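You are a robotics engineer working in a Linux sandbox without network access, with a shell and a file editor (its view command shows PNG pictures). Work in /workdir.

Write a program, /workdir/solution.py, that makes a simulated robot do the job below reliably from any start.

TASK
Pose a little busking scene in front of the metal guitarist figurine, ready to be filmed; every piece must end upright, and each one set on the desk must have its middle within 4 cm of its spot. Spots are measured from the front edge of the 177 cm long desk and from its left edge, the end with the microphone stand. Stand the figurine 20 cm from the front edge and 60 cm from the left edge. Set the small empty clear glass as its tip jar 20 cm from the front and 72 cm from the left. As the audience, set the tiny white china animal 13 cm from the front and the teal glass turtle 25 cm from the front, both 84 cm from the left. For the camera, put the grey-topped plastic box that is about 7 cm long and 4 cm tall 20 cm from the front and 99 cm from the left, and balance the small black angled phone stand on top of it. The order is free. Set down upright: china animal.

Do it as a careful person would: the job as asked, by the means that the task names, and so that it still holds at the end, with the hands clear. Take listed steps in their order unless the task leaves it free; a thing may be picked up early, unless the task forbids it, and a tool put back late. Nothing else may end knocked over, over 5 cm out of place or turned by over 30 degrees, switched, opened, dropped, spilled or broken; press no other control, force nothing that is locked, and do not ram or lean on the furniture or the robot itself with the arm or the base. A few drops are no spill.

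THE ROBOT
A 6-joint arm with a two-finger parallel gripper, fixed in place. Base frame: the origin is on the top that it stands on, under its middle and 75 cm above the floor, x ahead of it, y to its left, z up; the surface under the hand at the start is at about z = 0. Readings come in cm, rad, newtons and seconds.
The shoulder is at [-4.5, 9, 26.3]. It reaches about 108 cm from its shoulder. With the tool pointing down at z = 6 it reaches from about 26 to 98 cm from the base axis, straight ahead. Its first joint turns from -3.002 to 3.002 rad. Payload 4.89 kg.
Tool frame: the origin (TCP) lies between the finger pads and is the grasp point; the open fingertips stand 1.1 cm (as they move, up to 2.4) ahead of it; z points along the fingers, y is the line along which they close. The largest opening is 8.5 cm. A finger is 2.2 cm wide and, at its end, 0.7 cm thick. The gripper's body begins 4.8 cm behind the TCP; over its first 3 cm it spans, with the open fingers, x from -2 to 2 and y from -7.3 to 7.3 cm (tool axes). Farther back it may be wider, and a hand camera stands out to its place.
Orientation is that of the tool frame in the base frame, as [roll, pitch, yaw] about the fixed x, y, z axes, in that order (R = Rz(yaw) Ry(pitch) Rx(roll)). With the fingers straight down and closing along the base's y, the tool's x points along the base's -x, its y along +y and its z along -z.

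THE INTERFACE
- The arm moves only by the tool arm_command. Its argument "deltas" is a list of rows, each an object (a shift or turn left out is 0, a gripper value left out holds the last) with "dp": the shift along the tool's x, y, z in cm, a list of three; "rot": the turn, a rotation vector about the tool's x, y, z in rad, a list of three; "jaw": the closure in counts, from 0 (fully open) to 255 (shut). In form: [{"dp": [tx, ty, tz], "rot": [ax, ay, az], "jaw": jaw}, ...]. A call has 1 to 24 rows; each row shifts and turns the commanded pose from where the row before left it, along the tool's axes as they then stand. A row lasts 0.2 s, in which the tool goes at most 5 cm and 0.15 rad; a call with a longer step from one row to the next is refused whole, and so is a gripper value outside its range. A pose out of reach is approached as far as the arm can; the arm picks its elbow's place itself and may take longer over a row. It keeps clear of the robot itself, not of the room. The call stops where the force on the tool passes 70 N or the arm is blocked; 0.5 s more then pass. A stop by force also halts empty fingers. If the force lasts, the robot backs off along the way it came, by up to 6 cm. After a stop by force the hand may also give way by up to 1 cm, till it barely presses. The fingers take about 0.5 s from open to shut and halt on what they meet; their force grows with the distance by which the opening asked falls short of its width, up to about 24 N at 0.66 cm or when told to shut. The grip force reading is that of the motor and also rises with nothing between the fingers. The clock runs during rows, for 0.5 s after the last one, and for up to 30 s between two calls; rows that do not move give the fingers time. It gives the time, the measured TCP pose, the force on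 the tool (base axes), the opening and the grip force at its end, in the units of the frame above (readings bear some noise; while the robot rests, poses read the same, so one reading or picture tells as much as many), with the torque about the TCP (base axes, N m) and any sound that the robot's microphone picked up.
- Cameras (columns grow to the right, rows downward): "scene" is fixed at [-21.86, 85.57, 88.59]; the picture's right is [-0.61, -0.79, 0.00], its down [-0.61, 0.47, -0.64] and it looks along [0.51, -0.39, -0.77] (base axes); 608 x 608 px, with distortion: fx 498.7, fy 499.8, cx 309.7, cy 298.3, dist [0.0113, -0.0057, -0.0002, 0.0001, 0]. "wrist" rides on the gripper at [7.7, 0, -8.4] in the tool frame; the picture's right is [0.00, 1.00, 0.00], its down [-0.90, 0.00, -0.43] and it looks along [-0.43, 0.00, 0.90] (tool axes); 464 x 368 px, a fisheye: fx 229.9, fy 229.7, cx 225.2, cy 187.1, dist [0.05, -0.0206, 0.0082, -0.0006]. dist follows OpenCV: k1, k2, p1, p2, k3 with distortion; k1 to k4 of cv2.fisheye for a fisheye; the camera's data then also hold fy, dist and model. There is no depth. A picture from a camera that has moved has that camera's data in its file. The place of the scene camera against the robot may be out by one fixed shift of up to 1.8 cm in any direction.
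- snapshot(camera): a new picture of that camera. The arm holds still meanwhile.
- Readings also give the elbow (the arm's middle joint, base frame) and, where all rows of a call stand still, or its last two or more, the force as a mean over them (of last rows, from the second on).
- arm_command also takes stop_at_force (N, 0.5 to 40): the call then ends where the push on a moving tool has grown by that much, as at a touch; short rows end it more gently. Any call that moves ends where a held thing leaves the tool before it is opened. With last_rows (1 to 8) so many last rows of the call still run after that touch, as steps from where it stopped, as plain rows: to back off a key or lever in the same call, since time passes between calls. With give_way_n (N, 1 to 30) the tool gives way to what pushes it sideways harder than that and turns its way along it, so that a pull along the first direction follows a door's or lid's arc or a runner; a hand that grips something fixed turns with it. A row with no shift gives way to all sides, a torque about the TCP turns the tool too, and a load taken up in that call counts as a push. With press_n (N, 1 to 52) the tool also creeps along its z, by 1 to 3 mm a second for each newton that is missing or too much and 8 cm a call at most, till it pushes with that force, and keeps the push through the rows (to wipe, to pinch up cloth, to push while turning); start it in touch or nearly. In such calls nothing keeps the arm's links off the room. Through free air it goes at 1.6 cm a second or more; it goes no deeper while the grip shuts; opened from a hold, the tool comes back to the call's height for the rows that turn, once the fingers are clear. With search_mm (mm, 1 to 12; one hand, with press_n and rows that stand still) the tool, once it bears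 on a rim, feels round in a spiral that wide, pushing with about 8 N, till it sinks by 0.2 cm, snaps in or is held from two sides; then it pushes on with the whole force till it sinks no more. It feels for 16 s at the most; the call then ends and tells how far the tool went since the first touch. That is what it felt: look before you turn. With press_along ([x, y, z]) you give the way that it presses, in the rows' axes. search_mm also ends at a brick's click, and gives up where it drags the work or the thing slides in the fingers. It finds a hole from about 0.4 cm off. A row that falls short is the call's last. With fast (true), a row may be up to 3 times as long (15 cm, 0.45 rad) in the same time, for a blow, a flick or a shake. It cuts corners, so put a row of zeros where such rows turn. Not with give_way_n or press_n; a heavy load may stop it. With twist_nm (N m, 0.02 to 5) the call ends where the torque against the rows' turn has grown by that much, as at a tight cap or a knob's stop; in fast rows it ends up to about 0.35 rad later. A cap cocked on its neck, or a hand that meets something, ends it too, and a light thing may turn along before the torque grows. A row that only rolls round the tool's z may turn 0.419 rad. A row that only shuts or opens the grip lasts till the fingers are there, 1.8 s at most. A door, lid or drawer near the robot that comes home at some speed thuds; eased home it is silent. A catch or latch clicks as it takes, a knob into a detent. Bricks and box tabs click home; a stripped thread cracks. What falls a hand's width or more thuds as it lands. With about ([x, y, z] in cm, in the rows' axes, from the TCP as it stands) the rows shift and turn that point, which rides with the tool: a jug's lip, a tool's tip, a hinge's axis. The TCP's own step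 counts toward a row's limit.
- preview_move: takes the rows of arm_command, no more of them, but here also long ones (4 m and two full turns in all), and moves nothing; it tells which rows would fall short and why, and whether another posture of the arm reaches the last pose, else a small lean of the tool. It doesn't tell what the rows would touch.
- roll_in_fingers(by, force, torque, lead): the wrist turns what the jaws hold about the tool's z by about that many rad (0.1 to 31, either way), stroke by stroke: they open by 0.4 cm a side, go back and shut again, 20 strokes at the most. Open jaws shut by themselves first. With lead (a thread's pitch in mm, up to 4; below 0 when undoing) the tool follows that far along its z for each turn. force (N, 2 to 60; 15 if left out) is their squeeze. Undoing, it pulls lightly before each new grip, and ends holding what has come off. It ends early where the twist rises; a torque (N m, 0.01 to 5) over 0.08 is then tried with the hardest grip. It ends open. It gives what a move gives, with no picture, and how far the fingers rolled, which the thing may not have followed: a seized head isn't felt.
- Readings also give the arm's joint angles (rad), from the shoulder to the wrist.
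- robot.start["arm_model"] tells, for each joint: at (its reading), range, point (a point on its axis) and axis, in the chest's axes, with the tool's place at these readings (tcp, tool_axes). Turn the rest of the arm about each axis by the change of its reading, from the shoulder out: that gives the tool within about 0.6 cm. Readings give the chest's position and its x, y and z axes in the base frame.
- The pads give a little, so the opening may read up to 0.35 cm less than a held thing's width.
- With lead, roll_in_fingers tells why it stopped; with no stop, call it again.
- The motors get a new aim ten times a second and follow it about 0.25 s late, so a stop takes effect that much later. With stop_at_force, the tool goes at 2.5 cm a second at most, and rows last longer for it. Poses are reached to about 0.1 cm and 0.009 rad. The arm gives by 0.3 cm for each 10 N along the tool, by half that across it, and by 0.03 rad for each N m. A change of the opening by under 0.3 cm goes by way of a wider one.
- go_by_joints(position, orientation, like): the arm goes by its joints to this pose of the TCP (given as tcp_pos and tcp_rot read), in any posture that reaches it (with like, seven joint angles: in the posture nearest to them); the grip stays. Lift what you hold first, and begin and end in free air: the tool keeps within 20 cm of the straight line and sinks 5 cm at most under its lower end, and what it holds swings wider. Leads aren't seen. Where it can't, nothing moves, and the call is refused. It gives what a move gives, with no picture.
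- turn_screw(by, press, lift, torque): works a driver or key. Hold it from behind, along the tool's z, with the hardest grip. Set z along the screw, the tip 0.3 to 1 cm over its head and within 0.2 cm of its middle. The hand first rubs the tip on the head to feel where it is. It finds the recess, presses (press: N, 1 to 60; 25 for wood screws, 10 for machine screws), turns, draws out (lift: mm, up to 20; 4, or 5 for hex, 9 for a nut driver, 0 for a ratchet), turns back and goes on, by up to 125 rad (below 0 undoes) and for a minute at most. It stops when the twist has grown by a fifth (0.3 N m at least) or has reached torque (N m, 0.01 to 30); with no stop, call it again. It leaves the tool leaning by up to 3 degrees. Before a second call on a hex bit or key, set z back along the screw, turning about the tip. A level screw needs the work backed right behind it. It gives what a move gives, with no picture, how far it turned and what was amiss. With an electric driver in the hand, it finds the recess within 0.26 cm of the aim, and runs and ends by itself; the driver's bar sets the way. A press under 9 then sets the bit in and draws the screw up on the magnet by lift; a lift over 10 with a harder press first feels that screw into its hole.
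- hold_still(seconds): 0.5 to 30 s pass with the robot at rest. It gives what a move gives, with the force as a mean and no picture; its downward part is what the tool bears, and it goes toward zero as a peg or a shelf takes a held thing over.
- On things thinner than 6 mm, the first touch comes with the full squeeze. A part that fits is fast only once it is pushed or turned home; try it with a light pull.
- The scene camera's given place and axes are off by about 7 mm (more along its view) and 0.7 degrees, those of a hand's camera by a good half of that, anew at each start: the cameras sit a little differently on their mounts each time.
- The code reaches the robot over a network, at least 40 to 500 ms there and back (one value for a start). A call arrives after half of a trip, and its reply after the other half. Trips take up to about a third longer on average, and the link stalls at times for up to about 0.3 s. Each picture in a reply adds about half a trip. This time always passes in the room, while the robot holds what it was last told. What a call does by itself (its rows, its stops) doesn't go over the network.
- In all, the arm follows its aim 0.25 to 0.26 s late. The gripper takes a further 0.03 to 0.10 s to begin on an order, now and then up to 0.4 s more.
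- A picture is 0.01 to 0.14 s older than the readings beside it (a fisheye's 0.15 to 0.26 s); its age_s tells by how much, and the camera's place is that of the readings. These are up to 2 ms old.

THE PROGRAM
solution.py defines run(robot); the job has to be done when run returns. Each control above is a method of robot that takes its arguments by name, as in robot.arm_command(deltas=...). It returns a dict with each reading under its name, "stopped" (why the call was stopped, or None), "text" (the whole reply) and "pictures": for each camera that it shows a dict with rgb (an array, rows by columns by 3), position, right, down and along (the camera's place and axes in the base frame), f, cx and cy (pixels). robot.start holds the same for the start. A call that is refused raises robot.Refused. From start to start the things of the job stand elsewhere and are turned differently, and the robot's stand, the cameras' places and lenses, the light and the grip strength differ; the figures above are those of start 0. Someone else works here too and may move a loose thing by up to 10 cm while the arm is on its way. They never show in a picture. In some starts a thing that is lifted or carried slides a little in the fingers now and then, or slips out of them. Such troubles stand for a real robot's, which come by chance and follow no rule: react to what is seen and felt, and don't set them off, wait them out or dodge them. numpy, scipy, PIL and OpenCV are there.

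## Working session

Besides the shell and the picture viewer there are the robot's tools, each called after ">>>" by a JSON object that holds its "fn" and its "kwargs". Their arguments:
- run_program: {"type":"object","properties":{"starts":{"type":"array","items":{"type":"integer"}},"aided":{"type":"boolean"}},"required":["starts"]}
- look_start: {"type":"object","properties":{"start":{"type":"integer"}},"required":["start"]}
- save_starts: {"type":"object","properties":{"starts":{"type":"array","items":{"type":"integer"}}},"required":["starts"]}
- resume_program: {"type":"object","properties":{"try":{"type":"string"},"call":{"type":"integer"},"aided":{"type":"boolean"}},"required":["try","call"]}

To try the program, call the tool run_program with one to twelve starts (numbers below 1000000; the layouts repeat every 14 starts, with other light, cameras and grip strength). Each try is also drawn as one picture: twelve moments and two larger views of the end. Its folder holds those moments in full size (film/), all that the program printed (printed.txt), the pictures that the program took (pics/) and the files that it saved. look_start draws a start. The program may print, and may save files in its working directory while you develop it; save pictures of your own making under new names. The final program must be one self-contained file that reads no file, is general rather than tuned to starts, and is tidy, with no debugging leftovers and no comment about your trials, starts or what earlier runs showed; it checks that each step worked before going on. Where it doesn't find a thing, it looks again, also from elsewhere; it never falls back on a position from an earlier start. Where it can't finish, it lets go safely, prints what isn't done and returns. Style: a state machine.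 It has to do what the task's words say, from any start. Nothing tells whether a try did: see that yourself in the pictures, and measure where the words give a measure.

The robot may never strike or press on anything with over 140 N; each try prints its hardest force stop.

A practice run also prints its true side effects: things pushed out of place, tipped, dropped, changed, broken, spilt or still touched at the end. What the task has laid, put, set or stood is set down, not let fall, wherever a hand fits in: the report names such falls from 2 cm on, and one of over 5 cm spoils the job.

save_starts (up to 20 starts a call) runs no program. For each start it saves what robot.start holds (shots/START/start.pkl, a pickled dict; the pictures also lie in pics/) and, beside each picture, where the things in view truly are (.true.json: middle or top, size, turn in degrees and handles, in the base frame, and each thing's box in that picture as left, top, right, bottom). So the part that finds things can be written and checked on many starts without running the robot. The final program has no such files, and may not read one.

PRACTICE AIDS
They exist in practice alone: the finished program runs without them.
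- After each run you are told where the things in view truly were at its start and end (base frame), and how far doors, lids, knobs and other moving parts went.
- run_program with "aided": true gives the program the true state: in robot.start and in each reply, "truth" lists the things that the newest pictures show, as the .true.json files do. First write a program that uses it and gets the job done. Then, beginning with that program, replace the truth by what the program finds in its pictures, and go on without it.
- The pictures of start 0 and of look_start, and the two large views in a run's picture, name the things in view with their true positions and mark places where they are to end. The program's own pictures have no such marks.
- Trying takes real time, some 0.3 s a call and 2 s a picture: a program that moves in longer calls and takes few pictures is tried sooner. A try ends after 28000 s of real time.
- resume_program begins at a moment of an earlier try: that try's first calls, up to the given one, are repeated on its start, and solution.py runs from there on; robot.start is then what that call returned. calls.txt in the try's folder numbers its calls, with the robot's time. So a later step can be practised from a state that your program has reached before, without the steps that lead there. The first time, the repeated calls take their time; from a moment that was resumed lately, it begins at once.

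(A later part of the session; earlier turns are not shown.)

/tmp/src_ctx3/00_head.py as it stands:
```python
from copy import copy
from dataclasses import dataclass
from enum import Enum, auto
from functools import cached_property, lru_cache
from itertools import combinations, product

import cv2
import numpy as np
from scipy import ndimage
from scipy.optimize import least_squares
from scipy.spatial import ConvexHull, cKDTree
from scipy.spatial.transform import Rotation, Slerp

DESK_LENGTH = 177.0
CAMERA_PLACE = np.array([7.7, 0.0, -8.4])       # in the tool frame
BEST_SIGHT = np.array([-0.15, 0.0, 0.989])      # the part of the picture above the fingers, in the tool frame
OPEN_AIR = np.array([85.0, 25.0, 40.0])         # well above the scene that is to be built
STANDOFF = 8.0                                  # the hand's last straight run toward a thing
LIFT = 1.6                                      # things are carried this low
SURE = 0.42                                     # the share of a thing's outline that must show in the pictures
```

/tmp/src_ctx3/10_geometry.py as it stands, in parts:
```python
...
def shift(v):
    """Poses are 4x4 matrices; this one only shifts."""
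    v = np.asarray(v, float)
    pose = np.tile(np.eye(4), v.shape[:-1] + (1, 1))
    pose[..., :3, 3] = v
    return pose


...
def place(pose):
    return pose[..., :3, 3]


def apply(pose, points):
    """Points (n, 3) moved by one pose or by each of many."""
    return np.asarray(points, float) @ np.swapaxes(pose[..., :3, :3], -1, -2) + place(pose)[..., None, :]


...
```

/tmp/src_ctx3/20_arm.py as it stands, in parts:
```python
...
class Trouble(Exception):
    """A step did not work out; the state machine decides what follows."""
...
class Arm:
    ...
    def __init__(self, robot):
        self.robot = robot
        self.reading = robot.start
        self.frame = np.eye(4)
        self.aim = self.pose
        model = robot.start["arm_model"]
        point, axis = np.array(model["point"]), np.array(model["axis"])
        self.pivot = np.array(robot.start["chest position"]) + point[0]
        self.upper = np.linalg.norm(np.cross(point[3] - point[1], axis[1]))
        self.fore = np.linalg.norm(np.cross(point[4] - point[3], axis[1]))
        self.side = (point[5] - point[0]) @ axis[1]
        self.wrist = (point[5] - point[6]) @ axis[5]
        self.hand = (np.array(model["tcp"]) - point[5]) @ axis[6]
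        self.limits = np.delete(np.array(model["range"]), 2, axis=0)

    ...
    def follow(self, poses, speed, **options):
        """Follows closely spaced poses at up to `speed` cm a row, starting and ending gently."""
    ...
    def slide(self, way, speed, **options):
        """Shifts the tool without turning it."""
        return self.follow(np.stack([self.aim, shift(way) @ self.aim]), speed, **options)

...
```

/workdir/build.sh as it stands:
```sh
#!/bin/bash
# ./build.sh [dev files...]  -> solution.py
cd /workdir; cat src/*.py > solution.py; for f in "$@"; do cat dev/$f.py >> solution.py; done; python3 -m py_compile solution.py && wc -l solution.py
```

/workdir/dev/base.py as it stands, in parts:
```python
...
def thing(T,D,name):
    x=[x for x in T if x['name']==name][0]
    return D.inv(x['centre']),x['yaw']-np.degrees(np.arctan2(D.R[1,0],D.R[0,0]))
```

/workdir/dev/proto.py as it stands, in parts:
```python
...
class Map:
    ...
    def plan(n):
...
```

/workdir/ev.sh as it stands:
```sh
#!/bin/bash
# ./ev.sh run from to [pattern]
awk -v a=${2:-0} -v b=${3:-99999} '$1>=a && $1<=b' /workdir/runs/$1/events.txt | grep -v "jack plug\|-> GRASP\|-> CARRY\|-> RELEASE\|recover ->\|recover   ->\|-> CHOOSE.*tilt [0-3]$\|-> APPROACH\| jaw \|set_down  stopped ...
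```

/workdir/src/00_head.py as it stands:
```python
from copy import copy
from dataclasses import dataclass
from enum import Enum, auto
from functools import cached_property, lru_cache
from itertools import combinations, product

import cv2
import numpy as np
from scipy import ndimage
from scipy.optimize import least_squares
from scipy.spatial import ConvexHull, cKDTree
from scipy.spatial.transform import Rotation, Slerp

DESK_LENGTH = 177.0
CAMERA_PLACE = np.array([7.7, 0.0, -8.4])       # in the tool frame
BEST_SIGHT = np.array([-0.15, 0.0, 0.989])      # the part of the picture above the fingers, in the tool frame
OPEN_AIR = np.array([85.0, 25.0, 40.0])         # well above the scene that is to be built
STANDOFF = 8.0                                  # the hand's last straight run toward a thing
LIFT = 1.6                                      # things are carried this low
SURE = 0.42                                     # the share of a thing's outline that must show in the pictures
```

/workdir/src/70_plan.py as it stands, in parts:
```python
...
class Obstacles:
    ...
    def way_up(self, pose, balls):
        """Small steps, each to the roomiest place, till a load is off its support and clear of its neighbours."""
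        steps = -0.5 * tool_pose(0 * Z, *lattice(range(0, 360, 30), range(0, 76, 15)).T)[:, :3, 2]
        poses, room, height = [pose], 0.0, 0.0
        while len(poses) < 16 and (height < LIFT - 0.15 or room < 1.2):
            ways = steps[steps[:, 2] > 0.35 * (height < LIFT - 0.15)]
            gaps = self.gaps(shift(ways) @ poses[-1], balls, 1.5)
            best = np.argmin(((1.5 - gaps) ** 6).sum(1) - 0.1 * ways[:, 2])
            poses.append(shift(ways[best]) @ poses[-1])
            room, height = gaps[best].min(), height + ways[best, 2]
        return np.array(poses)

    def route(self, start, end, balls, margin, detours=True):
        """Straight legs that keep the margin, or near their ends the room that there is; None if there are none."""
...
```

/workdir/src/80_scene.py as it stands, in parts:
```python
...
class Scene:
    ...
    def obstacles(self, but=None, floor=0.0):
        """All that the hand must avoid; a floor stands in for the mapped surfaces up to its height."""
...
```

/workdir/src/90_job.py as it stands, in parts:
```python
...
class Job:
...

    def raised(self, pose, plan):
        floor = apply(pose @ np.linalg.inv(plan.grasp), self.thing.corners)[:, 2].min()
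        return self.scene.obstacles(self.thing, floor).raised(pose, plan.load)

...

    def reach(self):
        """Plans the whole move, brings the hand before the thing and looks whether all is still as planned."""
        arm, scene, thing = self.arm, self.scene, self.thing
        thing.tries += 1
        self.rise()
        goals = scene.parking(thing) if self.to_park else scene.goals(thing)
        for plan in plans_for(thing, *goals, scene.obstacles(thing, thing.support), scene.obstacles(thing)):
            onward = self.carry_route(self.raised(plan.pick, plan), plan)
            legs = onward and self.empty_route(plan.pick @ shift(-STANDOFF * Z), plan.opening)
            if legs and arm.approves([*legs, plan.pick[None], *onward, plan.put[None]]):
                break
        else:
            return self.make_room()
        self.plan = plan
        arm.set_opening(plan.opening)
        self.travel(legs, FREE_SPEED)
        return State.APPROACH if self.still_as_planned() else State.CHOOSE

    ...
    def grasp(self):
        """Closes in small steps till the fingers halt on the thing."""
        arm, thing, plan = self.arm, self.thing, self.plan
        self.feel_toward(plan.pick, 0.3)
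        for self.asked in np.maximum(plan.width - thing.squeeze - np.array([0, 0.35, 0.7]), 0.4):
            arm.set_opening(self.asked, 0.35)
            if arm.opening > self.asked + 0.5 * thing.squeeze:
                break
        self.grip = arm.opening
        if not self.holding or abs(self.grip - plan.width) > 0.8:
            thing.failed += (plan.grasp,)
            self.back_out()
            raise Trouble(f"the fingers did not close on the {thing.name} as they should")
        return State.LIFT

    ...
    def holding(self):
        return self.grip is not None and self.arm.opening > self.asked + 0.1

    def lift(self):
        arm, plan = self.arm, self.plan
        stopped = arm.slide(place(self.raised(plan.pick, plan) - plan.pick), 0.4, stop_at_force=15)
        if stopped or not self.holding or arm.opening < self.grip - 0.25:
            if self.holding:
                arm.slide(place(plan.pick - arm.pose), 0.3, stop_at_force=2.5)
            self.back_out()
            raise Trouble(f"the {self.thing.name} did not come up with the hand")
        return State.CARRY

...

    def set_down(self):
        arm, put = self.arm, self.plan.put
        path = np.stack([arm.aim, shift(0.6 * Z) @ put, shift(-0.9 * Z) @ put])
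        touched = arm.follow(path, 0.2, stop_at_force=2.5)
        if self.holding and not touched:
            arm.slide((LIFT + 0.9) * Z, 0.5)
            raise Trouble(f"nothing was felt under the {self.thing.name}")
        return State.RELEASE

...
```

```bash
cd /workdir; python3 - <<'E'
p='src/70_plan.py'; s=open(p).read()
s=s.replace("(height < LIFT - 0.15 or room < 1.2)","(height < LIFT or room < 1.2)").replace("0.35 * (height < LIFT - 0.15)","0.35 * (height < LIFT)")
open(p,'w').write(s)
p='src/00_head.py'; s=open(p).read()
s=s.replace("LIFT = 1.6                                      # things are carried this low","LIFT = 1.45                                     # things are raised at least this far to be carried")
open(p,'w').write(s)
p='src/90_job.py'; s=open(p).read()
old=s[s.index("    def raised("):s.index("    def reach(")]
s=s.replace(old,'''    def way_up(self, pose, plan):
        floor = apply(pose @ np.linalg.inv(plan.grasp), self.thing.corners)[:, 2].min()
        return self.scene.obstacles(self.thing, floor).way_up(pose, plan.load)

    def carry_route(self, start, plan):
        end = self.way_up(plan.put, plan)[-1]
        return self.scene.obstacles(self.thing).route(start, end, plan.load, 1.2 + self.wariness)

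    def lower_onto(self, pose):
        """Goes gently down to a pose and a little beyond; tells whether something was felt."""
        way = self.way_up(pose, self.plan)[::-1]
        way = way[(place(way - pose)[:, 2] > 0.8) & (place(way - self.arm.aim)[:, 2] < 0)]
        path = np.concatenate([self.arm.aim[None], way, shift([0.6 * Z, -0.9 * Z]) @ pose])
        return self.arm.follow(path, 0.2, stop_at_force=2.5)

''')
s=s.replace("self.carry_route(self.raised(plan.pick, plan), plan)","self.carry_route(self.way_up(plan.pick, plan)[-1], plan)")
s=s.replace("stopped = arm.slide(place(self.raised(plan.pick, plan) - plan.pick), 0.4, stop_at_force=15)","stopped = arm.follow(self.way_up(arm.aim, plan), 0.4, stop_at_force=15)")
s=s.replace("                arm.slide(place(plan.pick - arm.pose), 0.3, stop_at_force=2.5)\n","                self.lower_onto(plan.pick)\n")
old=s[s.index("    def set_down("):s.index("            raise Trouble(f\"nothing was felt")]
s=s.replace(old,'''    def set_down(self):
        if not self.lower_onto(self.plan.put) and self.holding:
            self.arm.slide((LIFT + 0.9) * Z, 0.5)
''')
open(p,'w').write(s)
E
sed -n 184,204p src/90_job.py; grep -n "def lift" -A 12 src/90_job.py; grep -n "LIFT" src/*.py
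```

```text
    # -- moving one thing

    def way_up(self, pose, plan):
        floor = apply(pose @ np.linalg.inv(plan.grasp), self.thing.corners)[:, 2].min()
        return self.scene.obstacles(self.thing, floor).way_up(pose, plan.load)

    def carry_route(self, start, plan):
        end = self.way_up(plan.put, plan)[-1]
        return self.scene.obstacles(self.thing).route(start, end, plan.load, 1.2 + self.wariness)

    def lower_onto(self, pose):
        """Goes gently down to a pose and a little beyond; tells whether something was felt."""
        way = self.way_up(pose, self.plan)[::-1]
        way = way[(place(way - pose)[:, 2] > 0.8) & (place(way - self.arm.aim)[:, 2] < 0)]
        path = np.concatenate([self.arm.aim[None], way, shift([0.6 * Z, -0.9 * Z]) @ pose])
        return self.arm.follow(path, 0.2, stop_at_force=2.5)

    def reach(self):
        """Plans the whole move, brings the hand before the thing and looks whether all is still as planned."""
        arm, scene, thing = self.arm, self.scene, self.thing
        thing.tries += 1
288:    def lift(self):
289-        arm, plan = self.arm, self.plan
290-        stopped = arm.follow(self.way_up(arm.aim, plan), 0.4, stop_at_force=15)
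291-        if stopped or not self.holding or arm.opening < self.grip - 0.25:
292-            if self.holding:
293-                self.lower_onto(plan.pick)
294-            self.back_out()
295-            raise Trouble(f"the {self.thing.name} did not come up with the hand")
296-        return State.CARRY
297-
298-    def carry(self):
299-        legs = self.carry_route(self.arm.aim, self.plan)
300-        if legs is None:
src/00_head.py:19:LIFT = 1.45                                     # things are raised at least this far to be carried
src/70_plan.py:43:        while len(poses) < 16 and (height < LIFT or room < 1.2):
src/70_plan.py:44:            ways = steps[steps[:, 2] > 0.35 * (height < LIFT)]
src/70_plan.py:140:    room = at_put.distance(shift(LIFT * Z) @ goals, body, 1.5)
src/90_job.py:18:    LIFT = auto()
src/90_job.py:274:        return State.LIFT
src/90_job.py:329:            self.arm.slide((LIFT + 0.9) * Z, 0.5)
```

```bash
cd /workdir; cat runs/019_*/events.txt runs/020_*/events.txt | grep " jaw " | python3 -c "
import sys,numpy as np,collections
D=collections.defaultdict(list)
for l in sys.stdin:
    w=l.split(); st=w[2]; j,o,f=map(float,w[4:7]); a=np.interp(j,[0,100,180,255],[8.5,5.2,2.53,0])
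    if st in('reach','release') : D[st,round(a*2)/2].append(o-a)
for k in sorted(D): print(k,len(D[k]),np.round([min(D[k]),max(D[k])],2))
"; grep "grasp     jaw" runs/020_start8/events.txt | tail -4;  grep -h "grasp     jaw" runs/020_start7/events.txt
```

```text
('reach', 2.5) 13 [-0.09  0.02]
('reach', 3.0) 1 [-0.03 -0.03]
('reach', 5.5) 12 [-0.02  0.04]
('reach', 6.0) 12 [-0.05  0.04]
('reach', 7.0) 24 [-0.1   0.31]
('reach', 8.5) 12 [-0.03  0.04]
('release', 2.5) 12 [-0.08  0.03]
('release', 3.0) 1 [0. 0.]
('release', 5.5) 12 [-0.02  0.05]
('release', 6.0) 12 [-0.01  0.07]
('release', 7.0) 24 [-0.07  0.09]
('release', 8.5) 12 [-0.03  0.05]
 227.7    58 grasp     jaw 165.92 4.15 24.2 [0.2, 0.2, 0.6]
 320.5    76 grasp     jaw 117.98 7.08 24.6 [-0.3, -1.9, 0.0]
 461.9   115 grasp     jaw 220.91 1.41 6.4 [-1.0, -0.6, -0.2]
 601.2   159 grasp     jaw 226.84 1.36 9.5 [1.0, -0.2, 1.3]
 137.7    56 grasp     jaw 204.6 2.75 27.5 [0.1, -0.1, 0.0]
 170.4    58 grasp     jaw 144.94 4.62 27.8 [-0.5, -0.3, -0.1]
 198.2    59 grasp     jaw 141.95 4.76 27.5 [-1.6, -0.3, 0.3]
 227.3    60 grasp     jaw 165.92 4.01 28.1 [-0.3, -1.0, 0.6]
 311.1    77 grasp     jaw 117.98 7.13 27.7 [0.0, -1.1, 0.6]
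 429.4   111 grasp     jaw 220.91 1.35 4.4 [0.1, -1.1, 0.0]
 431.2   111 grasp     jaw 231.28 1.35 15.8 [-0.2, -0.5, 0.3]
```

```bash
cd /workdir; python3 - <<'E'
p='src/20_arm.py'; s=open(p).read()
s=s.replace('''        self.aim = self.pose
        model =''','''        self.aim, self.lost_hold = self.pose, False
        model =''')
s=s.replace('''                self.aim = self.pose
                return True
''','''                self.aim = self.pose
                self.lost_hold |= "left the tool" in str(self.reading["stopped"])
                return True
''')
open(p,'w').write(s)
p='src/90_job.py'; s=open(p).read()
s=s.replace("        self.grip = arm.opening\n        if not self.holding or abs(self.grip - plan.width) > 0.8:",
"        self.grip, arm.lost_hold = arm.opening, False\n        if self.grip < self.asked + 0.5 * thing.squeeze or abs(self.grip - plan.width) > 0.8:")
s=s.replace("        return self.grip is not None and self.arm.opening > self.asked + 0.1\n",
"""        return (self.grip is not None and not self.arm.lost_hold
                and self.arm.opening > self.asked + min(0.4 * (self.grip - self.asked), 0.3))
""")
open(p,'w').write(s)
E
grep -n "holding" src/90_job.py; grep -h "left the tool" runs/*/events.txt | sed 's/  */ /g' | cut -c1-140
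```

```text
285:    def holding(self):
292:        if stopped or not self.holding or arm.opening < self.grip - 0.25:
293:            if self.holding:
305:            if not self.holding:
329:        if not self.lower_onto(self.plan.put) and self.holding:
356:        if self.holding and self.plan.put is not self.plan.pick:
360:            if self.holding:
 766.5 225 grasp stopped stopped in row 4: the held thing left the tool; the commanded pose is [61.9 72.82 29.07] [-0.3, -0.4, 1.0] 0.99
1112.9 242 grasp stopped stopped in row 1: the held thing left the tool; the commanded pose is [85.66 14.39 2.87] [-0.1, 0.2, 0.8] 0.59
 996.3 84 lift stopped stopped in row 3: the held thing left the tool; the commanded pose is [83.8 13.63 3.17] [0.3, 0.1, -1.0] 1.0
1197.2 163 lift stopped stopped in row 3: the held thing left the tool; the commanded pose is [83.57 13.58 3.13] [-0.2, -0.3, 0.2] 0.9
 466.1 116 carry stopped stopped in row 8: the held thing left the tool; the commanded pose is [62.11 62.53 29.94] [0.9, -0.9, 0.0] 1.12
```

```bash
cd /workdir; cp bak/src_020/20_arm.py src/20_arm.py; python3 - <<'E'
p='src/90_job.py'; s=open(p).read()
s=s.replace("self.grip, arm.lost_hold = arm.opening, False","self.grip = arm.opening")
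s=s.replace("""        return (self.grip is not None and not self.arm.lost_hold
                and self.arm.opening > self.asked + min(0.4 * (self.grip - self.asked), 0.3))
""","""        return self.grip is not None and self.arm.opening > self.asked + min((self.grip - self.asked) / 2, 0.3)
""")
open(p,'w').write(s)
E
./build.sh log
```

```text
1607 solution.py
```

>>> {"fn": "run_program", "kwargs": {"starts": [2,1,6,9,0,14], "aided": true}}

```text
start 2: the program ran to its end; ended at 428 s after 209 calls; force stops 0; side effects: none; picture: runs/021_start2/film.png
truly, at the start (base frame, cm): guitarist figurine middle [52.4, 35.3, 8.9], turned 72.0 degrees; desk front strip top [32.2, 31.5, 0.0], turned -135.0 degrees; small glass middle [36.9, 27.2, 1.8], turned -119.0 degrees; small china animal middle [99.1, 16.9, 26.7], turned -42.0 degrees; project box middle [37.2, 9.8, 2.1], turned -143.0 degrees; phone stand middle [44.0, 15.0, 3.3], turned -105.0 degrees; teal glass turtle middle [77.9, -8.9, 26.8], turned -123.0 degrees; grey eraser middle [79.1, -1.5, 24.7], turned -129.0 degrees; monitor power button middle [82.2, -6.5, 33.1], slid to -0.0 (shut 0.0, open 0.2); orange lip balm middle [70.5, -12.7, 26.6], turned -23.0 degrees
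truly, at the end (base frame, cm): guitarist figurine middle [55.1, 46.9, 8.9], turned 82.0 degrees; desk front strip top [32.2, 31.5, 0.0], turned -135.0 degrees; small glass middle [46.3, 37.8, 1.8], turned -109.0 degrees; small china animal middle [32.7, 34.3, 1.3], turned -6.0 degrees; project box middle [27.2, 18.6, 2.1], turned -125.0 degrees; phone stand middle [27.2, 18.6, 7.4], turned -125.0 degrees; teal glass turtle middle [41.2, 25.2, 2.6], turned -95.0 degrees; jack plug middle [60.3, 30.5, 0.5], turned -136.0 degrees; plush toy middle [71.4, 38.7, 2.1]; patch cable middle [67.9, 31.5, 0.3]; mute button middle [75.0, 47.3, 3.1], slid to -0.0 (shut 0.0, open 0.3); mute box middle [76.0, 47.6, 1.4], turned -119.0 degrees; jack plug middle [73.7, 25.7, 0.5], turned -70.0 degrees; red wire middle [58.3, 14.1, 1.2]; left control key middle [55.1, 10.6, 2.5], slid to -0.0 (shut 0.0, open 0.4); wire connector middle [77.0, 28.8, 0.2], turned -140.0 degrees
truly, parts that move: monitor power button slides from 0 (shut) to 2 (open) mm: -0 at the start, -0 to -0 on the way, -0 at the end; mute button slides from 0 (shut) to 3 (open) mm: -0 at the start, -0 to -0 on the way, -0 at the end; microphone turns from -25 (shut) to 25 (open) degrees: 0 at the start, 0 to 0 on the way, 0 at the end; head thumb screw turns from 0 (shut) to 180 (open) degrees: 0 at the start, 0 to 0 on the way, 0 at the end; left control key slides from 0 (shut) to 4 (open) mm: -0 at the start, -0 to -0 on the way, -0 at the end; system key slides from 0 (shut) to 4 (open) mm: -0 at the start, -0 to -0 on the way, -0 at the end; left shift key slides from 0 (shut) to 4 (open) mm: -0 at the start, -0 to -0 on the way, -0 at the end; left alt key slides from 0 (shut) to 4 (open) mm: -0 at the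 start, -0 to -0 on the way, -0 at the end
the scene is set

start 1: the program ran to its end; ended at 475 s after 221 calls; force stops 0; side effects: none; picture: runs/021_start1/film.png
truly, at the start (base frame, cm): guitarist figurine middle [12.7, 66.7, 8.9], turned 131.0 degrees; desk front strip top [0.5, 50.0, 0.0], turned -90.0 degrees; small glass middle [7.6, 47.2, 1.8], turned 15.0 degrees; small china animal middle [59.0, 77.0, 26.7], turned -90.0 degrees; project box middle [20.0, 36.0, 2.1], turned -90.0 degrees; phone stand middle [21.6, 43.8, 3.3], turned -79.0 degrees; teal glass turtle middle [61.4, 53.8, 26.8], turned -78.0 degrees; orange lip balm middle [58.8, 45.9, 26.6], turned 22.0 degrees; baseball middle [60.3, 40.4, 27.9], turned -30.0 degrees; finned heat sink middle [58.6, 46.0, 25.0], turned -90.0 degrees
truly, at the end (base frame, cm): guitarist figurine middle [5.5, 76.6, 8.9], turned 135.0 degrees; desk front strip top [0.5, 50.0, 0.0], turned -90.0 degrees; small glass middle [6.0, 64.2, 1.8], turned 29.0 degrees; small china animal middle [-0.9, 52.1, 1.3], turned 110.0 degrees; project box middle [5.9, 36.9, 2.1], turned -70.0 degrees; phone stand middle [5.7, 37.1, 7.4], turned -71.0 degrees; teal glass turtle middle [11.1, 52.0, 2.6], turned -49.0 degrees; jack plug middle [21.0, 69.2, 0.5], turned -91.0 degrees; plush toy middle [23.1, 82.8, 2.1]; patch cable middle [25.7, 75.3, 0.3]; mute button middle [19.6, 91.5, 3.1], slid to -0.0 (shut 0.0, open 0.3); mute box middle [20.1, 92.4, 1.4], turned -74.0 degrees; jack plug middle [34.0, 75.3, 0.5], turned -25.0 degrees; red wire middle [31.3, 56.2, 1.2]; left control key middle [31.5, 51.5, 2.5], slid to -0.0 (shut 0.0, open 0.4); wire connector middle [34.1, 79.8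, 0.2], turned -95.0 degrees
truly, parts that move: mute button slides from 0 (shut) to 3 (open) mm: -0 at the start, -0 to -0 on the way, -0 at the end; head thumb screw turns from 0 (shut) to 180 (open) degrees: 0 at the start, 0 to 0 on the way, 0 at the end; microphone pole slides from 0 (shut) to 60 (open) mm: -0 at the start, -0 to -0 on the way, -0 at the end; left control key slides from 0 (shut) to 4 (open) mm: -0 at the start, -0 to -0 on the way, -0 at the end; system key slides from 0 (shut) to 4 (open) mm: -0 at the start, -0 to -0 on the way, -0 at the end; left shift key slides from 0 (shut) to 4 (open) mm: -0 at the start, -0 to -0 on the way, -0 at the end; left alt key slides from 0 (shut) to 4 (open) mm: -0 at the start, -0 to -0 on the way, -0 at the end; caps lock key slides from 0 (shut) to 4 (open) mm: -0 at the start, -0 to -0 on the way, -0 at the end
the scene is set

start 6: the program ran to its end; ended at 964 s after 382 calls; force stops 0; side effects: none; picture: runs/021_start6/film.png
truly, at the start (base frame, cm): guitarist figurine middle [56.9, -13.2, 8.9], turned -169.0 degrees; desk front strip top [50.0, -0.5, 0.0], turned 180.0 degrees; small glass middle [43.3, 2.9, 1.8], turned 135.0 degrees; small china animal middle [86.3, -61.8, 26.7], turned 29.0 degrees; project box middle [36.0, -20.0, 2.1], turned 180.0 degrees; phone stand middle [48.4, -23.3, 3.3], turned 84.0 degrees; teal glass turtle middle [53.7, -61.5, 26.8], turned -168.0 degrees
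truly, at the end (base frame, cm): guitarist figurine middle [75.6, -6.2, 8.9], turned -152.0 degrees; desk front strip top [50.0, -0.5, 0.0], turned 180.0 degrees; small glass middle [64.0, -6.0, 1.8], turned 135.0 degrees; small china animal middle [52.3, 1.1, 1.3], turned -8.0 degrees; project box middle [37.1, -6.2, 2.1], turned -161.0 degrees; phone stand middle [37.1, -6.1, 7.4], turned 20.0 degrees; teal glass turtle middle [51.7, -11.2, 2.6], turned -150.0 degrees; jack plug middle [69.2, -21.1, 0.5], turned 179.0 degrees; plush toy middle [82.8, -23.2, 2.1]; patch cable middle [75.3, -25.7, 0.3]; mute button middle [91.5, -19.7, 3.1], slid to -0.0 (shut 0.0, open 0.3); mute box middle [92.4, -20.1, 1.4], turned -164.0 degrees; jack plug middle [75.3, -34.0, 0.5], turned -115.0 degrees; red wire middle [56.2, -31.3, 1.2]; left control key middle [51.5, -31.5, 2.5], slid to -0.0 (shut 0.0, open 0.4); wire connector middle [79.8, -34.1, 0.2], turned 175.0 degrees
truly, parts that move: mute button slides from 0 (shut) to 3 (open) mm: -0 at the start, -0 to -0 on the way, -0 at the end; microphone turns from -25 (shut) to 25 (open) degrees: 0 at the start, 0 to 0 on the way, 0 at the end; head thumb screw turns from 0 (shut) to 180 (open) degrees: 0 at the start, 0 to 0 on the way, 0 at the end; microphone pole slides from 0 (shut) to 60 (open) mm: -0 at the start, -0 to -0 on the way, -0 at the end; left control key slides from 0 (shut) to 4 (open) mm: -0 at the start, -0 to -0 on the way, -0 at the end; system key slides from 0 (shut) to 4 (open) mm: -0 at the start, -0 to -0 on the way, -0 at the end; left shift key slides from 0 (shut) to 4 (open) mm: -0 at the start, -0 to -0 on the way, -0 at the end; left alt key slides from 0 (shut) to 4 (open) mm: -0 at the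 start, -0 to -0 on the way, -0 at the end
grasp: the fingers did not close on the china animal as they should
something near the china animal is no longer where it was
there is no room to move the china animal
the scene is set

start 9: the program ran to its end; ended at 543 s after 223 calls; force stops 0; side effects: none; picture: runs/021_start9/film.png
truly, at the start (base frame, cm): guitarist figurine middle [52.7, 35.9, 8.9], turned -98.0 degrees; desk front strip top [35.7, 35.0, 0.0], turned -135.0 degrees; small glass middle [27.4, 34.1, 1.8], turned 59.0 degrees; small china animal middle [96.1, 12.7, 26.7], turned -135.0 degrees; project box middle [39.6, 11.3, 2.1], turned -135.0 degrees; phone stand middle [49.3, 18.0, 3.3], turned 155.0 degrees; teal glass turtle middle [81.5, -5.4, 26.8], turned -123.0 degrees; baseball middle [71.2, -14.0, 27.9], turned -75.0 degrees; orange lip balm middle [74.1, -9.1, 26.6], turned -23.0 degrees; finned heat sink middle [73.9, -8.9, 25.0], turned -135.0 degrees; rubber ring middle [54.8, -36.4, 24.5], turned -135.0 degrees
truly, at the end (base frame, cm): guitarist figurine middle [57.8, 49.3, 8.9], turned -90.0 degrees; desk front strip top [35.7, 35.0, 0.0], turned -135.0 degrees; small glass middle [49.6, 41.3, 1.8], turned 48.0 degrees; small china animal middle [36.2, 37.3, 1.3], turned 68.0 degrees; project box middle [30.3, 22.3, 2.1], turned -116.0 degrees; phone stand middle [30.2, 22.5, 7.4], turned -116.0 degrees; teal glass turtle middle [44.4, 28.7, 2.6], turned -95.0 degrees; jack plug middle [63.8, 34.1, 0.5], turned -136.0 degrees; plush toy middle [74.9, 42.2, 2.1]; patch cable middle [71.4, 35.1, 0.3]; mute button middle [78.6, 50.8, 3.1], slid to -0.0 (shut 0.0, open 0.3); mute box middle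 [79.6, 51.2, 1.4], turned -119.0 degrees; jack plug middle [77.3, 29.2, 0.5], turned -70.0 degrees; red wire middle [61.9, 17.6, 1.2]; left control key middle [58.7, 14.2, 2.5], slid to -0.0 (shut 0.0, open 0.4); wire connector middle [80.5, 32.3, 0.2], turned -140.0 degrees
truly, parts that move: mute button slides from 0 (shut) to 3 (open) mm: -0 at the start, -0 to -0 on the way, -0 at the end; microphone turns from -25 (shut) to 25 (open) degrees: 0 at the start, 0 to 0 on the way, 0 at the end; head thumb screw turns from 0 (shut) to 180 (open) degrees: 0 at the start, 0 to 0 on the way, 0 at the end; left control key slides from 0 (shut) to 4 (open) mm: -0 at the start, -0 to -0 on the way, -0 at the end; system key slides from 0 (shut) to 4 (open) mm: -0 at the start, -0 to -0 on the way, -0 at the end; left shift key slides from 0 (shut) to 4 (open) mm: -0 at the start, -0 to -0 on the way, -0 at the end; left alt key slides from 0 (shut) to 4 (open) mm: -0 at the start, -0 to -0 on the way, -0 at the end; caps lock key slides from 0 (shut) to 4 (open) mm: -0 at the start, -0 to -0 on the way, -0 at the end
the scene is set

start 0: the program ran to its end; ended at 764 s after 318 calls; force stops 0; side effects: none; picture: runs/021_start0/film.png
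truly, at the start (base frame, cm): guitarist figurine middle [12.6, 57.2, 8.9], turned -134.0 degrees; desk front strip top [0.5, 50.0, 0.0], turned -90.0 degrees; small glass middle [13.3, 44.6, 1.8], turned -70.0 degrees; small china animal middle [59.0, 77.0, 26.7], turned -90.0 degrees; project box middle [20.0, 36.0, 2.1], turned -90.0 degrees; phone stand middle [22.7, 45.5, 3.3], turned -28.0 degrees; teal glass turtle middle [61.4, 53.8, 26.8], turned -78.0 degrees; orange lip balm middle [58.8, 45.9, 26.6], turned 22.0 degrees; baseball middle [60.3, 40.4, 27.9], turned -30.0 degrees
truly, at the end (base frame, cm): guitarist figurine middle [5.5, 76.0, 8.9], turned -124.0 degrees; desk front strip top [0.5, 50.0, 0.0], turned -90.0 degrees; small glass middle [5.9, 64.3, 1.8], turned -61.0 degrees; small china animal middle [-0.9, 52.3, 1.3], turned 165.0 degrees; project box middle [6.1, 37.3, 2.1], turned -70.0 degrees; phone stand middle [6.1, 37.3, 7.4], turned -71.0 degrees; teal glass turtle middle [11.3, 51.8, 2.6], turned -50.0 degrees; jack plug middle [21.0, 69.2, 0.5], turned -91.0 degrees; plush toy middle [23.1, 82.8, 2.1]; patch cable middle [25.7, 75.3, 0.3]; mute button middle [19.6, 91.5, 3.1], slid to -0.0 (shut 0.0, open 0.3); mute box middle [20.1, 92.4, 1.4], turned -74.0 degrees; jack plug middle [34.0, 75.3, 0.5], turned -25.0 degrees; red wire middle [31.3, 56.2, 1.2]; left control key middle [31.5, 51.5, 2.5], slid to -0.0 (shut 0.0, open 0.4); wire connector middle [34.1, 79.8, 0.2], turned -95.0 degrees
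truly, parts that move: mute button slides from 0 (shut) to 3 (open) mm: -0 at the start, -0 to -0 on the way, -0 at the end; head thumb screw turns from 0 (shut) to 180 (open) degrees: 0 at the start, 0 to 0 on the way, 0 at the end; microphone pole slides from 0 (shut) to 60 (open) mm: -0 at the start, -0 to -0 on the way, -0 at the end; left control key slides from 0 (shut) to 4 (open) mm: -0 at the start, -0 to -0 on the way, -0 at the end; system key slides from 0 (shut) to 4 (open) mm: -0 at the start, -0 to -0 on the way, -0 at the end; left shift key slides from 0 (shut) to 4 (open) mm: -0 at the start, -0 to -0 on the way, -0 at the end; left alt key slides from 0 (shut) to 4 (open) mm: -0 at the start, -0 to -0 on the way, -0 at the end; caps lock key slides from 0 (shut) to 4 (open) mm: -0 at the start, -0 to -0 on the way, -0 at the end
something near the china animal is no longer where it was
the scene is set

start 14: the program ran to its end; ended at 695 s after 276 calls; force stops 0; side effects: none; picture: runs/021_start14/film.png
truly, at the start (base frame, cm): guitarist figurine middle [12.6, 57.2, 8.9], turned -134.0 degrees; desk front strip top [0.5, 50.0, 0.0], turned -90.0 degrees; small glass middle [13.3, 44.6, 1.8], turned -70.0 degrees; small china animal middle [59.0, 77.0, 26.7], turned -90.0 degrees; project box middle [20.0, 36.0, 2.1], turned -90.0 degrees; phone stand middle [22.7, 45.5, 3.3], turned -28.0 degrees; teal glass turtle middle [61.4, 53.8, 26.8], turned -78.0 degrees
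truly, at the end (base frame, cm): guitarist figurine middle [5.3, 76.3, 8.9], turned -123.0 degrees; desk front strip top [0.5, 50.0, 0.0], turned -90.0 degrees; small glass middle [5.7, 64.6, 1.8], turned -60.0 degrees; small china animal middle [-1.2, 52.7, 1.3], turned 27.0 degrees; project box middle [5.7, 37.6, 2.1], turned -70.0 degrees; phone stand middle [5.6, 37.4, 7.4], turned -70.0 degrees; teal glass turtle middle [11.3, 52.2, 2.6], turned -48.0 degrees; jack plug middle [21.0, 69.2, 0.5], turned -91.0 degrees; plush toy middle [23.1, 82.8, 2.1]; patch cable middle [25.7, 75.3, 0.3]; mute button middle [19.6, 91.5, 3.1], slid to -0.0 (shut 0.0, open 0.3); mute box middle [20.1, 92.4, 1.4], turned -74.0 degrees; jack plug middle [34.0, 75.3, 0.5], turned -25.0 degrees; mute box lead middle [29.3, 96.7, 6.6]; wire connector middle [34.1, 79.8, 0.2], turned -95.0 degrees; red wire middle [31.3, 56.2, 1.2]
truly, parts that move: left control key slides from 0 (shut) to 4 (open) mm: -0 at the start, -0 to -0 on the way, -0 at the end; system key slides from 0 (shut) to 4 (open) mm: -0 at the start, -0 to -0 on the way, -0 at the end; mute button slides from 0 (shut) to 3 (open) mm: -0 at the start, -0 to -0 on the way, -0 at the end; microphone turns from -25 (shut) to 25 (open) degrees: 0 at the start, 0 to 0 on the way, 0 at the end; head thumb screw turns from 0 (shut) to 180 (open) degrees: 0 at the start, 0 to 0 on the way, 0 at the end; left shift key slides from 0 (shut) to 4 (open) mm: -0 at the start, -0 to -0 on the way, -0 at the end; left alt key slides from 0 (shut) to 4 (open) mm: -0 at the start, -0 to -0 on the way, -0 at the end; caps lock key slides from 0 (shut) to 4 (open) mm: -0 at the start, -0 to -0 on the way, -0 at the end
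the scene is set
```

```bash
cd /workdir; for s in 2 1 9; do echo == $s; ./ev.sh 021_start$s 0 9999 "TROUBLE|MOVED|check False|stopped|preview|SHORT|LYING" ; done; for s in 6 0 14; do echo == $s; ./ev.sh 021_start$s 0 350 "TROUBLE|MOVED|check False|stopped|preview|SHORT|LYING"; ./ev.sh 021_start$s 350 9999 | grep -v review | grep -v "turtle " ; done
```

```text
== 2
 340.0 111 study find animal 6 0.71 (49.6,72.1,25.6) | 0.55 (50.5,71.7,27.0) LYING | 0.37 (44.5,71.0,24.4)
== 1
== 9
== 6
 367.1 93 reach check True turtl 0.67/0.00
 367.1 93 reach plan pick [81.82 75.27 26.17] z [-0.63 -0.13 -0.77] x [-0.75 -0.16 0.64] put [83.99 24.99 2.07] z [-0.56 -0.32 -0.77]
 369.7 93 approach check True turtl 0.68/0.04
 393.4 94 carry check True glass 0.77/0.17, *turtl 0.85/0.04
 401.9 94 release check True glass 0.78/0.08, turtl 0.82/0.08
 439.9 109 study find animal 6 0.78 (49.9,75.7,25.4) | 0.41 (48.0,71.2,23.8) | 0.21 (54.0,73.2,26.0)
 474.3 125 reach check True 0.84/0.04
 474.3 125 reach plan pick [51. 74.88 28.81] z [-0.39 0.59 -0.71] x [-0.39 0.59 0.71] put [85.36 12.71 3.43] z [-0.59 0.4 -0.71]
 478.8 125 approach check True 0.71/0.04
 482.3 125 grasp TRUE-MOVED animal [50.7 75.8 25.3] [50.1 76.4 25.3] tilt 1
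 482.3 125 grasp stopped row 3: the held thing left the tool; the commanded pose is [51.01 74.79 28.87] [-0.7, -0.3, 0.3] 1.18
 485.9 125 grasp TRUE-MOVED animal [50. 76.6 25.3] [49.3 77.5 25.3] tilt 3
 492.0 125 grasp TROUBLE the fingers did not close on the animal as they should
 516.5 141 search find animal 6 0.61 (48.4,77.5,25.3) | 0.42 (47.7,70.8,24.6) | 0.37 (61.1,77.0,26.3)
 554.9 165 study find animal 6 0.63 (48.4,77.3,25.5) | 0.39 (47.9,71.5,23.8) | 0.09 (52.7,79.2,26.0)
 601.6 180 reach check False 0.26/0.88
 601.6 180 reach -> CHOOSE animal
 642.7 195 search find animal 6 0.64 (48.4,77.4,25.4) | 0.49 (47.6,71.0,24.0) | 0.49 (47.6,70.9,24.0)
 679.9 215 study find animal 6 0.62 (48.4,77.4,25.3) | 0.38 (47.9,71.3,23.6) | 0.07 (44.6,79.7,26.2)
 715.0 226 reach check True 0.73/0.04
 715.0 226 reach plan pick [49.64 76.25 28.47] z [-0.42 0.7 -0.57] x [-0.29 0.49 0.82] put [85.66 12.54 3.17] z [-0.69 0.43 -0.57]
 719.5 226 approach check True 0.57/0.14
 719.5 226 grasp OTHER-MOVED copper pipe [46.8 71.5 30.7] [46.3 71.6 30.8]
 723.0 226 grasp TRUE-MOVED animal [49.3 77.5 25.3] [49. 77.7 25.1] tilt 10
 725.3 226 grasp -> LIFT animal open 1.66 at [-0.02 -0. 0.17] tilt 10
 744.1 227 carry check True guita 0.55/0.00, glass 0.76/0.08, turtl 0.77/0.07
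 744.1 227 carry -> SET_DOWN animal open 1.55 at [0.21 -0.15 1.53] tilt 14
 749.0 227 release TRUE-MOVED animal [84.7 12.7 -0.5] [85.6 11.3 -1.1] tilt 105
 752.1 227 release check False 0.83/0.54, glass 0.73/0.12, turtl 0.77/0.04, 0.43/1.93
 752.1 227 release -> CHOOSE animal
 776.2 232 search find animal 4 0.77 (83.9,12.3,1.1) LYING
 776.2 232 search -> CHOOSE animal err [-0.84 1.05 2.19] yaw -5.47 tilt 105
 811.5 247 study find animal 6 0.79 (83.8,12.3,1.0) LYING
 811.5 253 study -> CHOOSE animal err [-0.9 1.01 2.11] yaw -0.41 tilt 105
 811.5 270 reach -> STUDY animal err [-0.9 1.01 2.11] yaw -0.41 tilt 105
 873.6 285 study find animal 6 0.78 (83.9,12.3,1.0) LYING
 873.6 289 study -> CHOOSE animal err [-0.87 1.03 2.13] yaw -1.77 tilt 105
 909.5 308 reach check True 0.68/0.35, glass 0.67/0.07, turtl 0.78/0.15, 0.63/0.04
 909.5 308 reach plan pick [86.37 9.88 2.26] z [-0.59 0.63 -0.5] x [-0.34 0.37 0.87] put [85.55 14.7 2.9] z [-0.43 -0.61 -0.66]
 914.0 308 approach check True glass 0.66/0.08, turtl 0.79/0.04, 0.54/0.15
 919.2 308 grasp -> LIFT animal open 1.65 at [-0.02 -0.07 0.07] tilt 106
 934.2 308 carry check True 
 934.2 308 carry -> SET_DOWN animal open 1.6 at [-0. -0.02 1.56] tilt 3
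 942.3 309 release check True 0.70/0.37, turtl 0.75/0.05, 0.56/0.14
 963.0 316 finish -> DONE animal
== 0
 355.4 97 carry check True glass 0.77/0.21, *turtl 0.81/0.08
 363.8 97 release check True 0.78/0.15, glass 0.78/0.11, turtl 0.83/0.11
 406.1 115 study find animal 7 0.85 (59.5,73.1,25.4) | 0.39 (61.8,77.3,25.1) | 0.16 (61.7,69.5,24.6)
 453.7 137 reach check True 0.81/0.05
 453.7 137 reach plan pick [60.6 72.3 28.15] z [-0.7 0.32 -0.64] x [-0.58 0.27 0.77] put [82.65 13.1 2.8] z [0.76 0.08 -0.64]
 453.7 137 approach TRUE-MOVED animal [60. 73. 25.3] [61.2 75.2 24.6] tilt 83
 457.8 137 approach check False 0.00/2.97
 461.0 137 approach -> CHOOSE animal
 504.6 155 search find animal 7 0.75 (61.7,74.5,26.3) LYING | 0.43 (65.1,77.4,25.1) | 0.39 (61.1,79.6,24.9)
 504.6 155 search -> CHOOSE animal err [1.07 -0.8 1.66] yaw -1.0 tilt 83
 545.9 178 study find animal 7 0.73 (61.7,74.5,26.2) LYING | 0.39 (65.0,77.3,25.1) | 0.38 (61.1,77.9,25.7)
 545.9 186 study -> CHOOSE animal err [1.09 -0.75 1.6] yaw -3.04 tilt 83
 591.5 199 reach check True 0.65/0.04
 591.5 199 reach plan pick [60.49 74.04 28.] z [0.02 0.5 -0.87] x [-0.04 -0.87 -0.5] put [51.47 6.76 2.69] z [-0.34 0.37 -0.87]
 595.6 199 approach check True 0.66/0.00
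 600.3 199 grasp -> LIFT animal open 2.86 at [0.05 -0.02 -0.01] tilt 83
 618.6 201 carry check True guita 0.41/0.51, *0.55/0.27
 618.6 201 carry -> SET_DOWN animal open 2.86 at [-0.07 -0.02 1.31] tilt 83
 626.7 201 release check True guita 0.40/0.26, 0.70/0.17
 626.7 201 release -> CHOOSE animal err [1.36 0.22 1.69] yaw -4.04 tilt 83
 654.9 218 study find animal 6 0.82 (51.8,8.0,0.9) LYING | 0.04 (45.6,10.3,0.0)
 654.9 222 study -> CHOOSE animal err [1.35 0.28 1.74] yaw -1.84 tilt 83
 702.8 241 reach check True 0.81/0.00
 702.8 241 reach plan pick [49.01 7.01 2.63] z [0.09 0.02 -1.] x [-0.98 -0.18 -0.09] put [82.78 12.6 3.18] z [0.72 0.65 -0.25]
 706.7 241 approach check True 0.79/0.05
 712.2 241 grasp -> LIFT animal open 1.62 at [-0.05 -0.01 0.05] tilt 84
 736.4 242 carry check True 0.69/0.19, glass 0.51/0.12, turtl 0.75/0.05
 736.4 242 carry -> SET_DOWN animal open 1.55 at [0.05 -0.1 1.45] tilt 5
 744.2 243 release check True glass 0.44/0.19, turtl 0.74/0.21, 0.81/0.11
 763.7 250 finish -> DONE animal
== 14
 375.2 92 reach check True turtl 0.72/0.00, 0.61/0.17
 375.2 92 reach plan pick [82.22 75.53 26.25] z [-0.63 -0.13 -0.77] x [-0.75 -0.15 0.64] put [83.99 24.99 2.07] z [-0.49 -0.41 -0.77]
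 378.0 92 approach check True turtl 0.71/0.04, 0.62/0.14
 401.8 93 carry check True glass 0.78/0.12, *turtl 0.78/0.05
 409.8 93 release check True 0.81/0.42, glass 0.79/0.04, turtl 0.75/0.21
 454.4 108 study find animal 7 0.85 (59.6,73.2,25.4) | 0.39 (62.0,77.5,25.1) | 0.07 (61.9,69.7,25.2)
 502.5 130 reach check True 0.85/0.00
 502.5 130 reach plan pick [60.6 72.51 28.32] z [-0.69 0.33 -0.64] x [-0.58 0.28 0.77] put [82.79 13.11 2.97] z [0.76 0.08 -0.64]
 507.1 130 approach check True 0.60/0.08
 513.3 130 grasp -> LIFT animal open 1.35 at [0.02 -0.05 0.1] tilt 8
 535.7 132 carry check True 0.88/0.74, turtl 0.72/0.08
 535.7 132 carry -> SET_DOWN animal open 1.2 at [0.08 0.01 1.49] tilt 14
 540.9 132 release TRUE-MOVED animal [85.1 12.5 -0.6] [85. 11.3 -1.1] tilt 105
 544.0 132 release check False 0.77/0.83, turtl 0.74/0.12, 0.37/1.20
 544.0 132 release -> CHOOSE animal
 567.9 136 search find animal 4 0.83 (84.3,12.9,1.0) LYING
 567.9 136 search -> CHOOSE animal err [-0.19 1.37 2.12] yaw -3.21 tilt 105
 604.1 148 study find animal 6 0.81 (84.3,12.9,0.9) LYING
 604.1 152 study -> CHOOSE animal err [-0.21 1.39 2.04] yaw -0.4 tilt 105
 637.0 169 reach check True 0.69/0.92, glass 0.66/0.00, turtl 0.74/0.20, 0.38/0.17
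 637.0 169 reach plan pick [85.59 9.63 2.26] z [-0.29 0.81 -0.5] x [-0.17 0.47 0.87] put [86.21 12.15 2.96] z [-0.71 0.19 -0.68]
 641.4 169 approach check True 0.83/0.85, guita 0.45/0.37, glass 0.66/0.08, turtl 0.74/0.12, 0.52/0.11
 646.9 169 grasp -> LIFT animal open 1.61 at [-0.06 0.06 0.03] tilt 109
 664.8 170 carry check True glass 0.41/0.77, turtl 0.73/0.15
 664.8 170 carry -> SET_DOWN animal open 1.59 at [-0.1 -0.06 1.5] tilt 6
 673.1 170 release check True turtl 0.78/0.35, 0.48/0.38
 694.5 175 finish -> DONE animal
```

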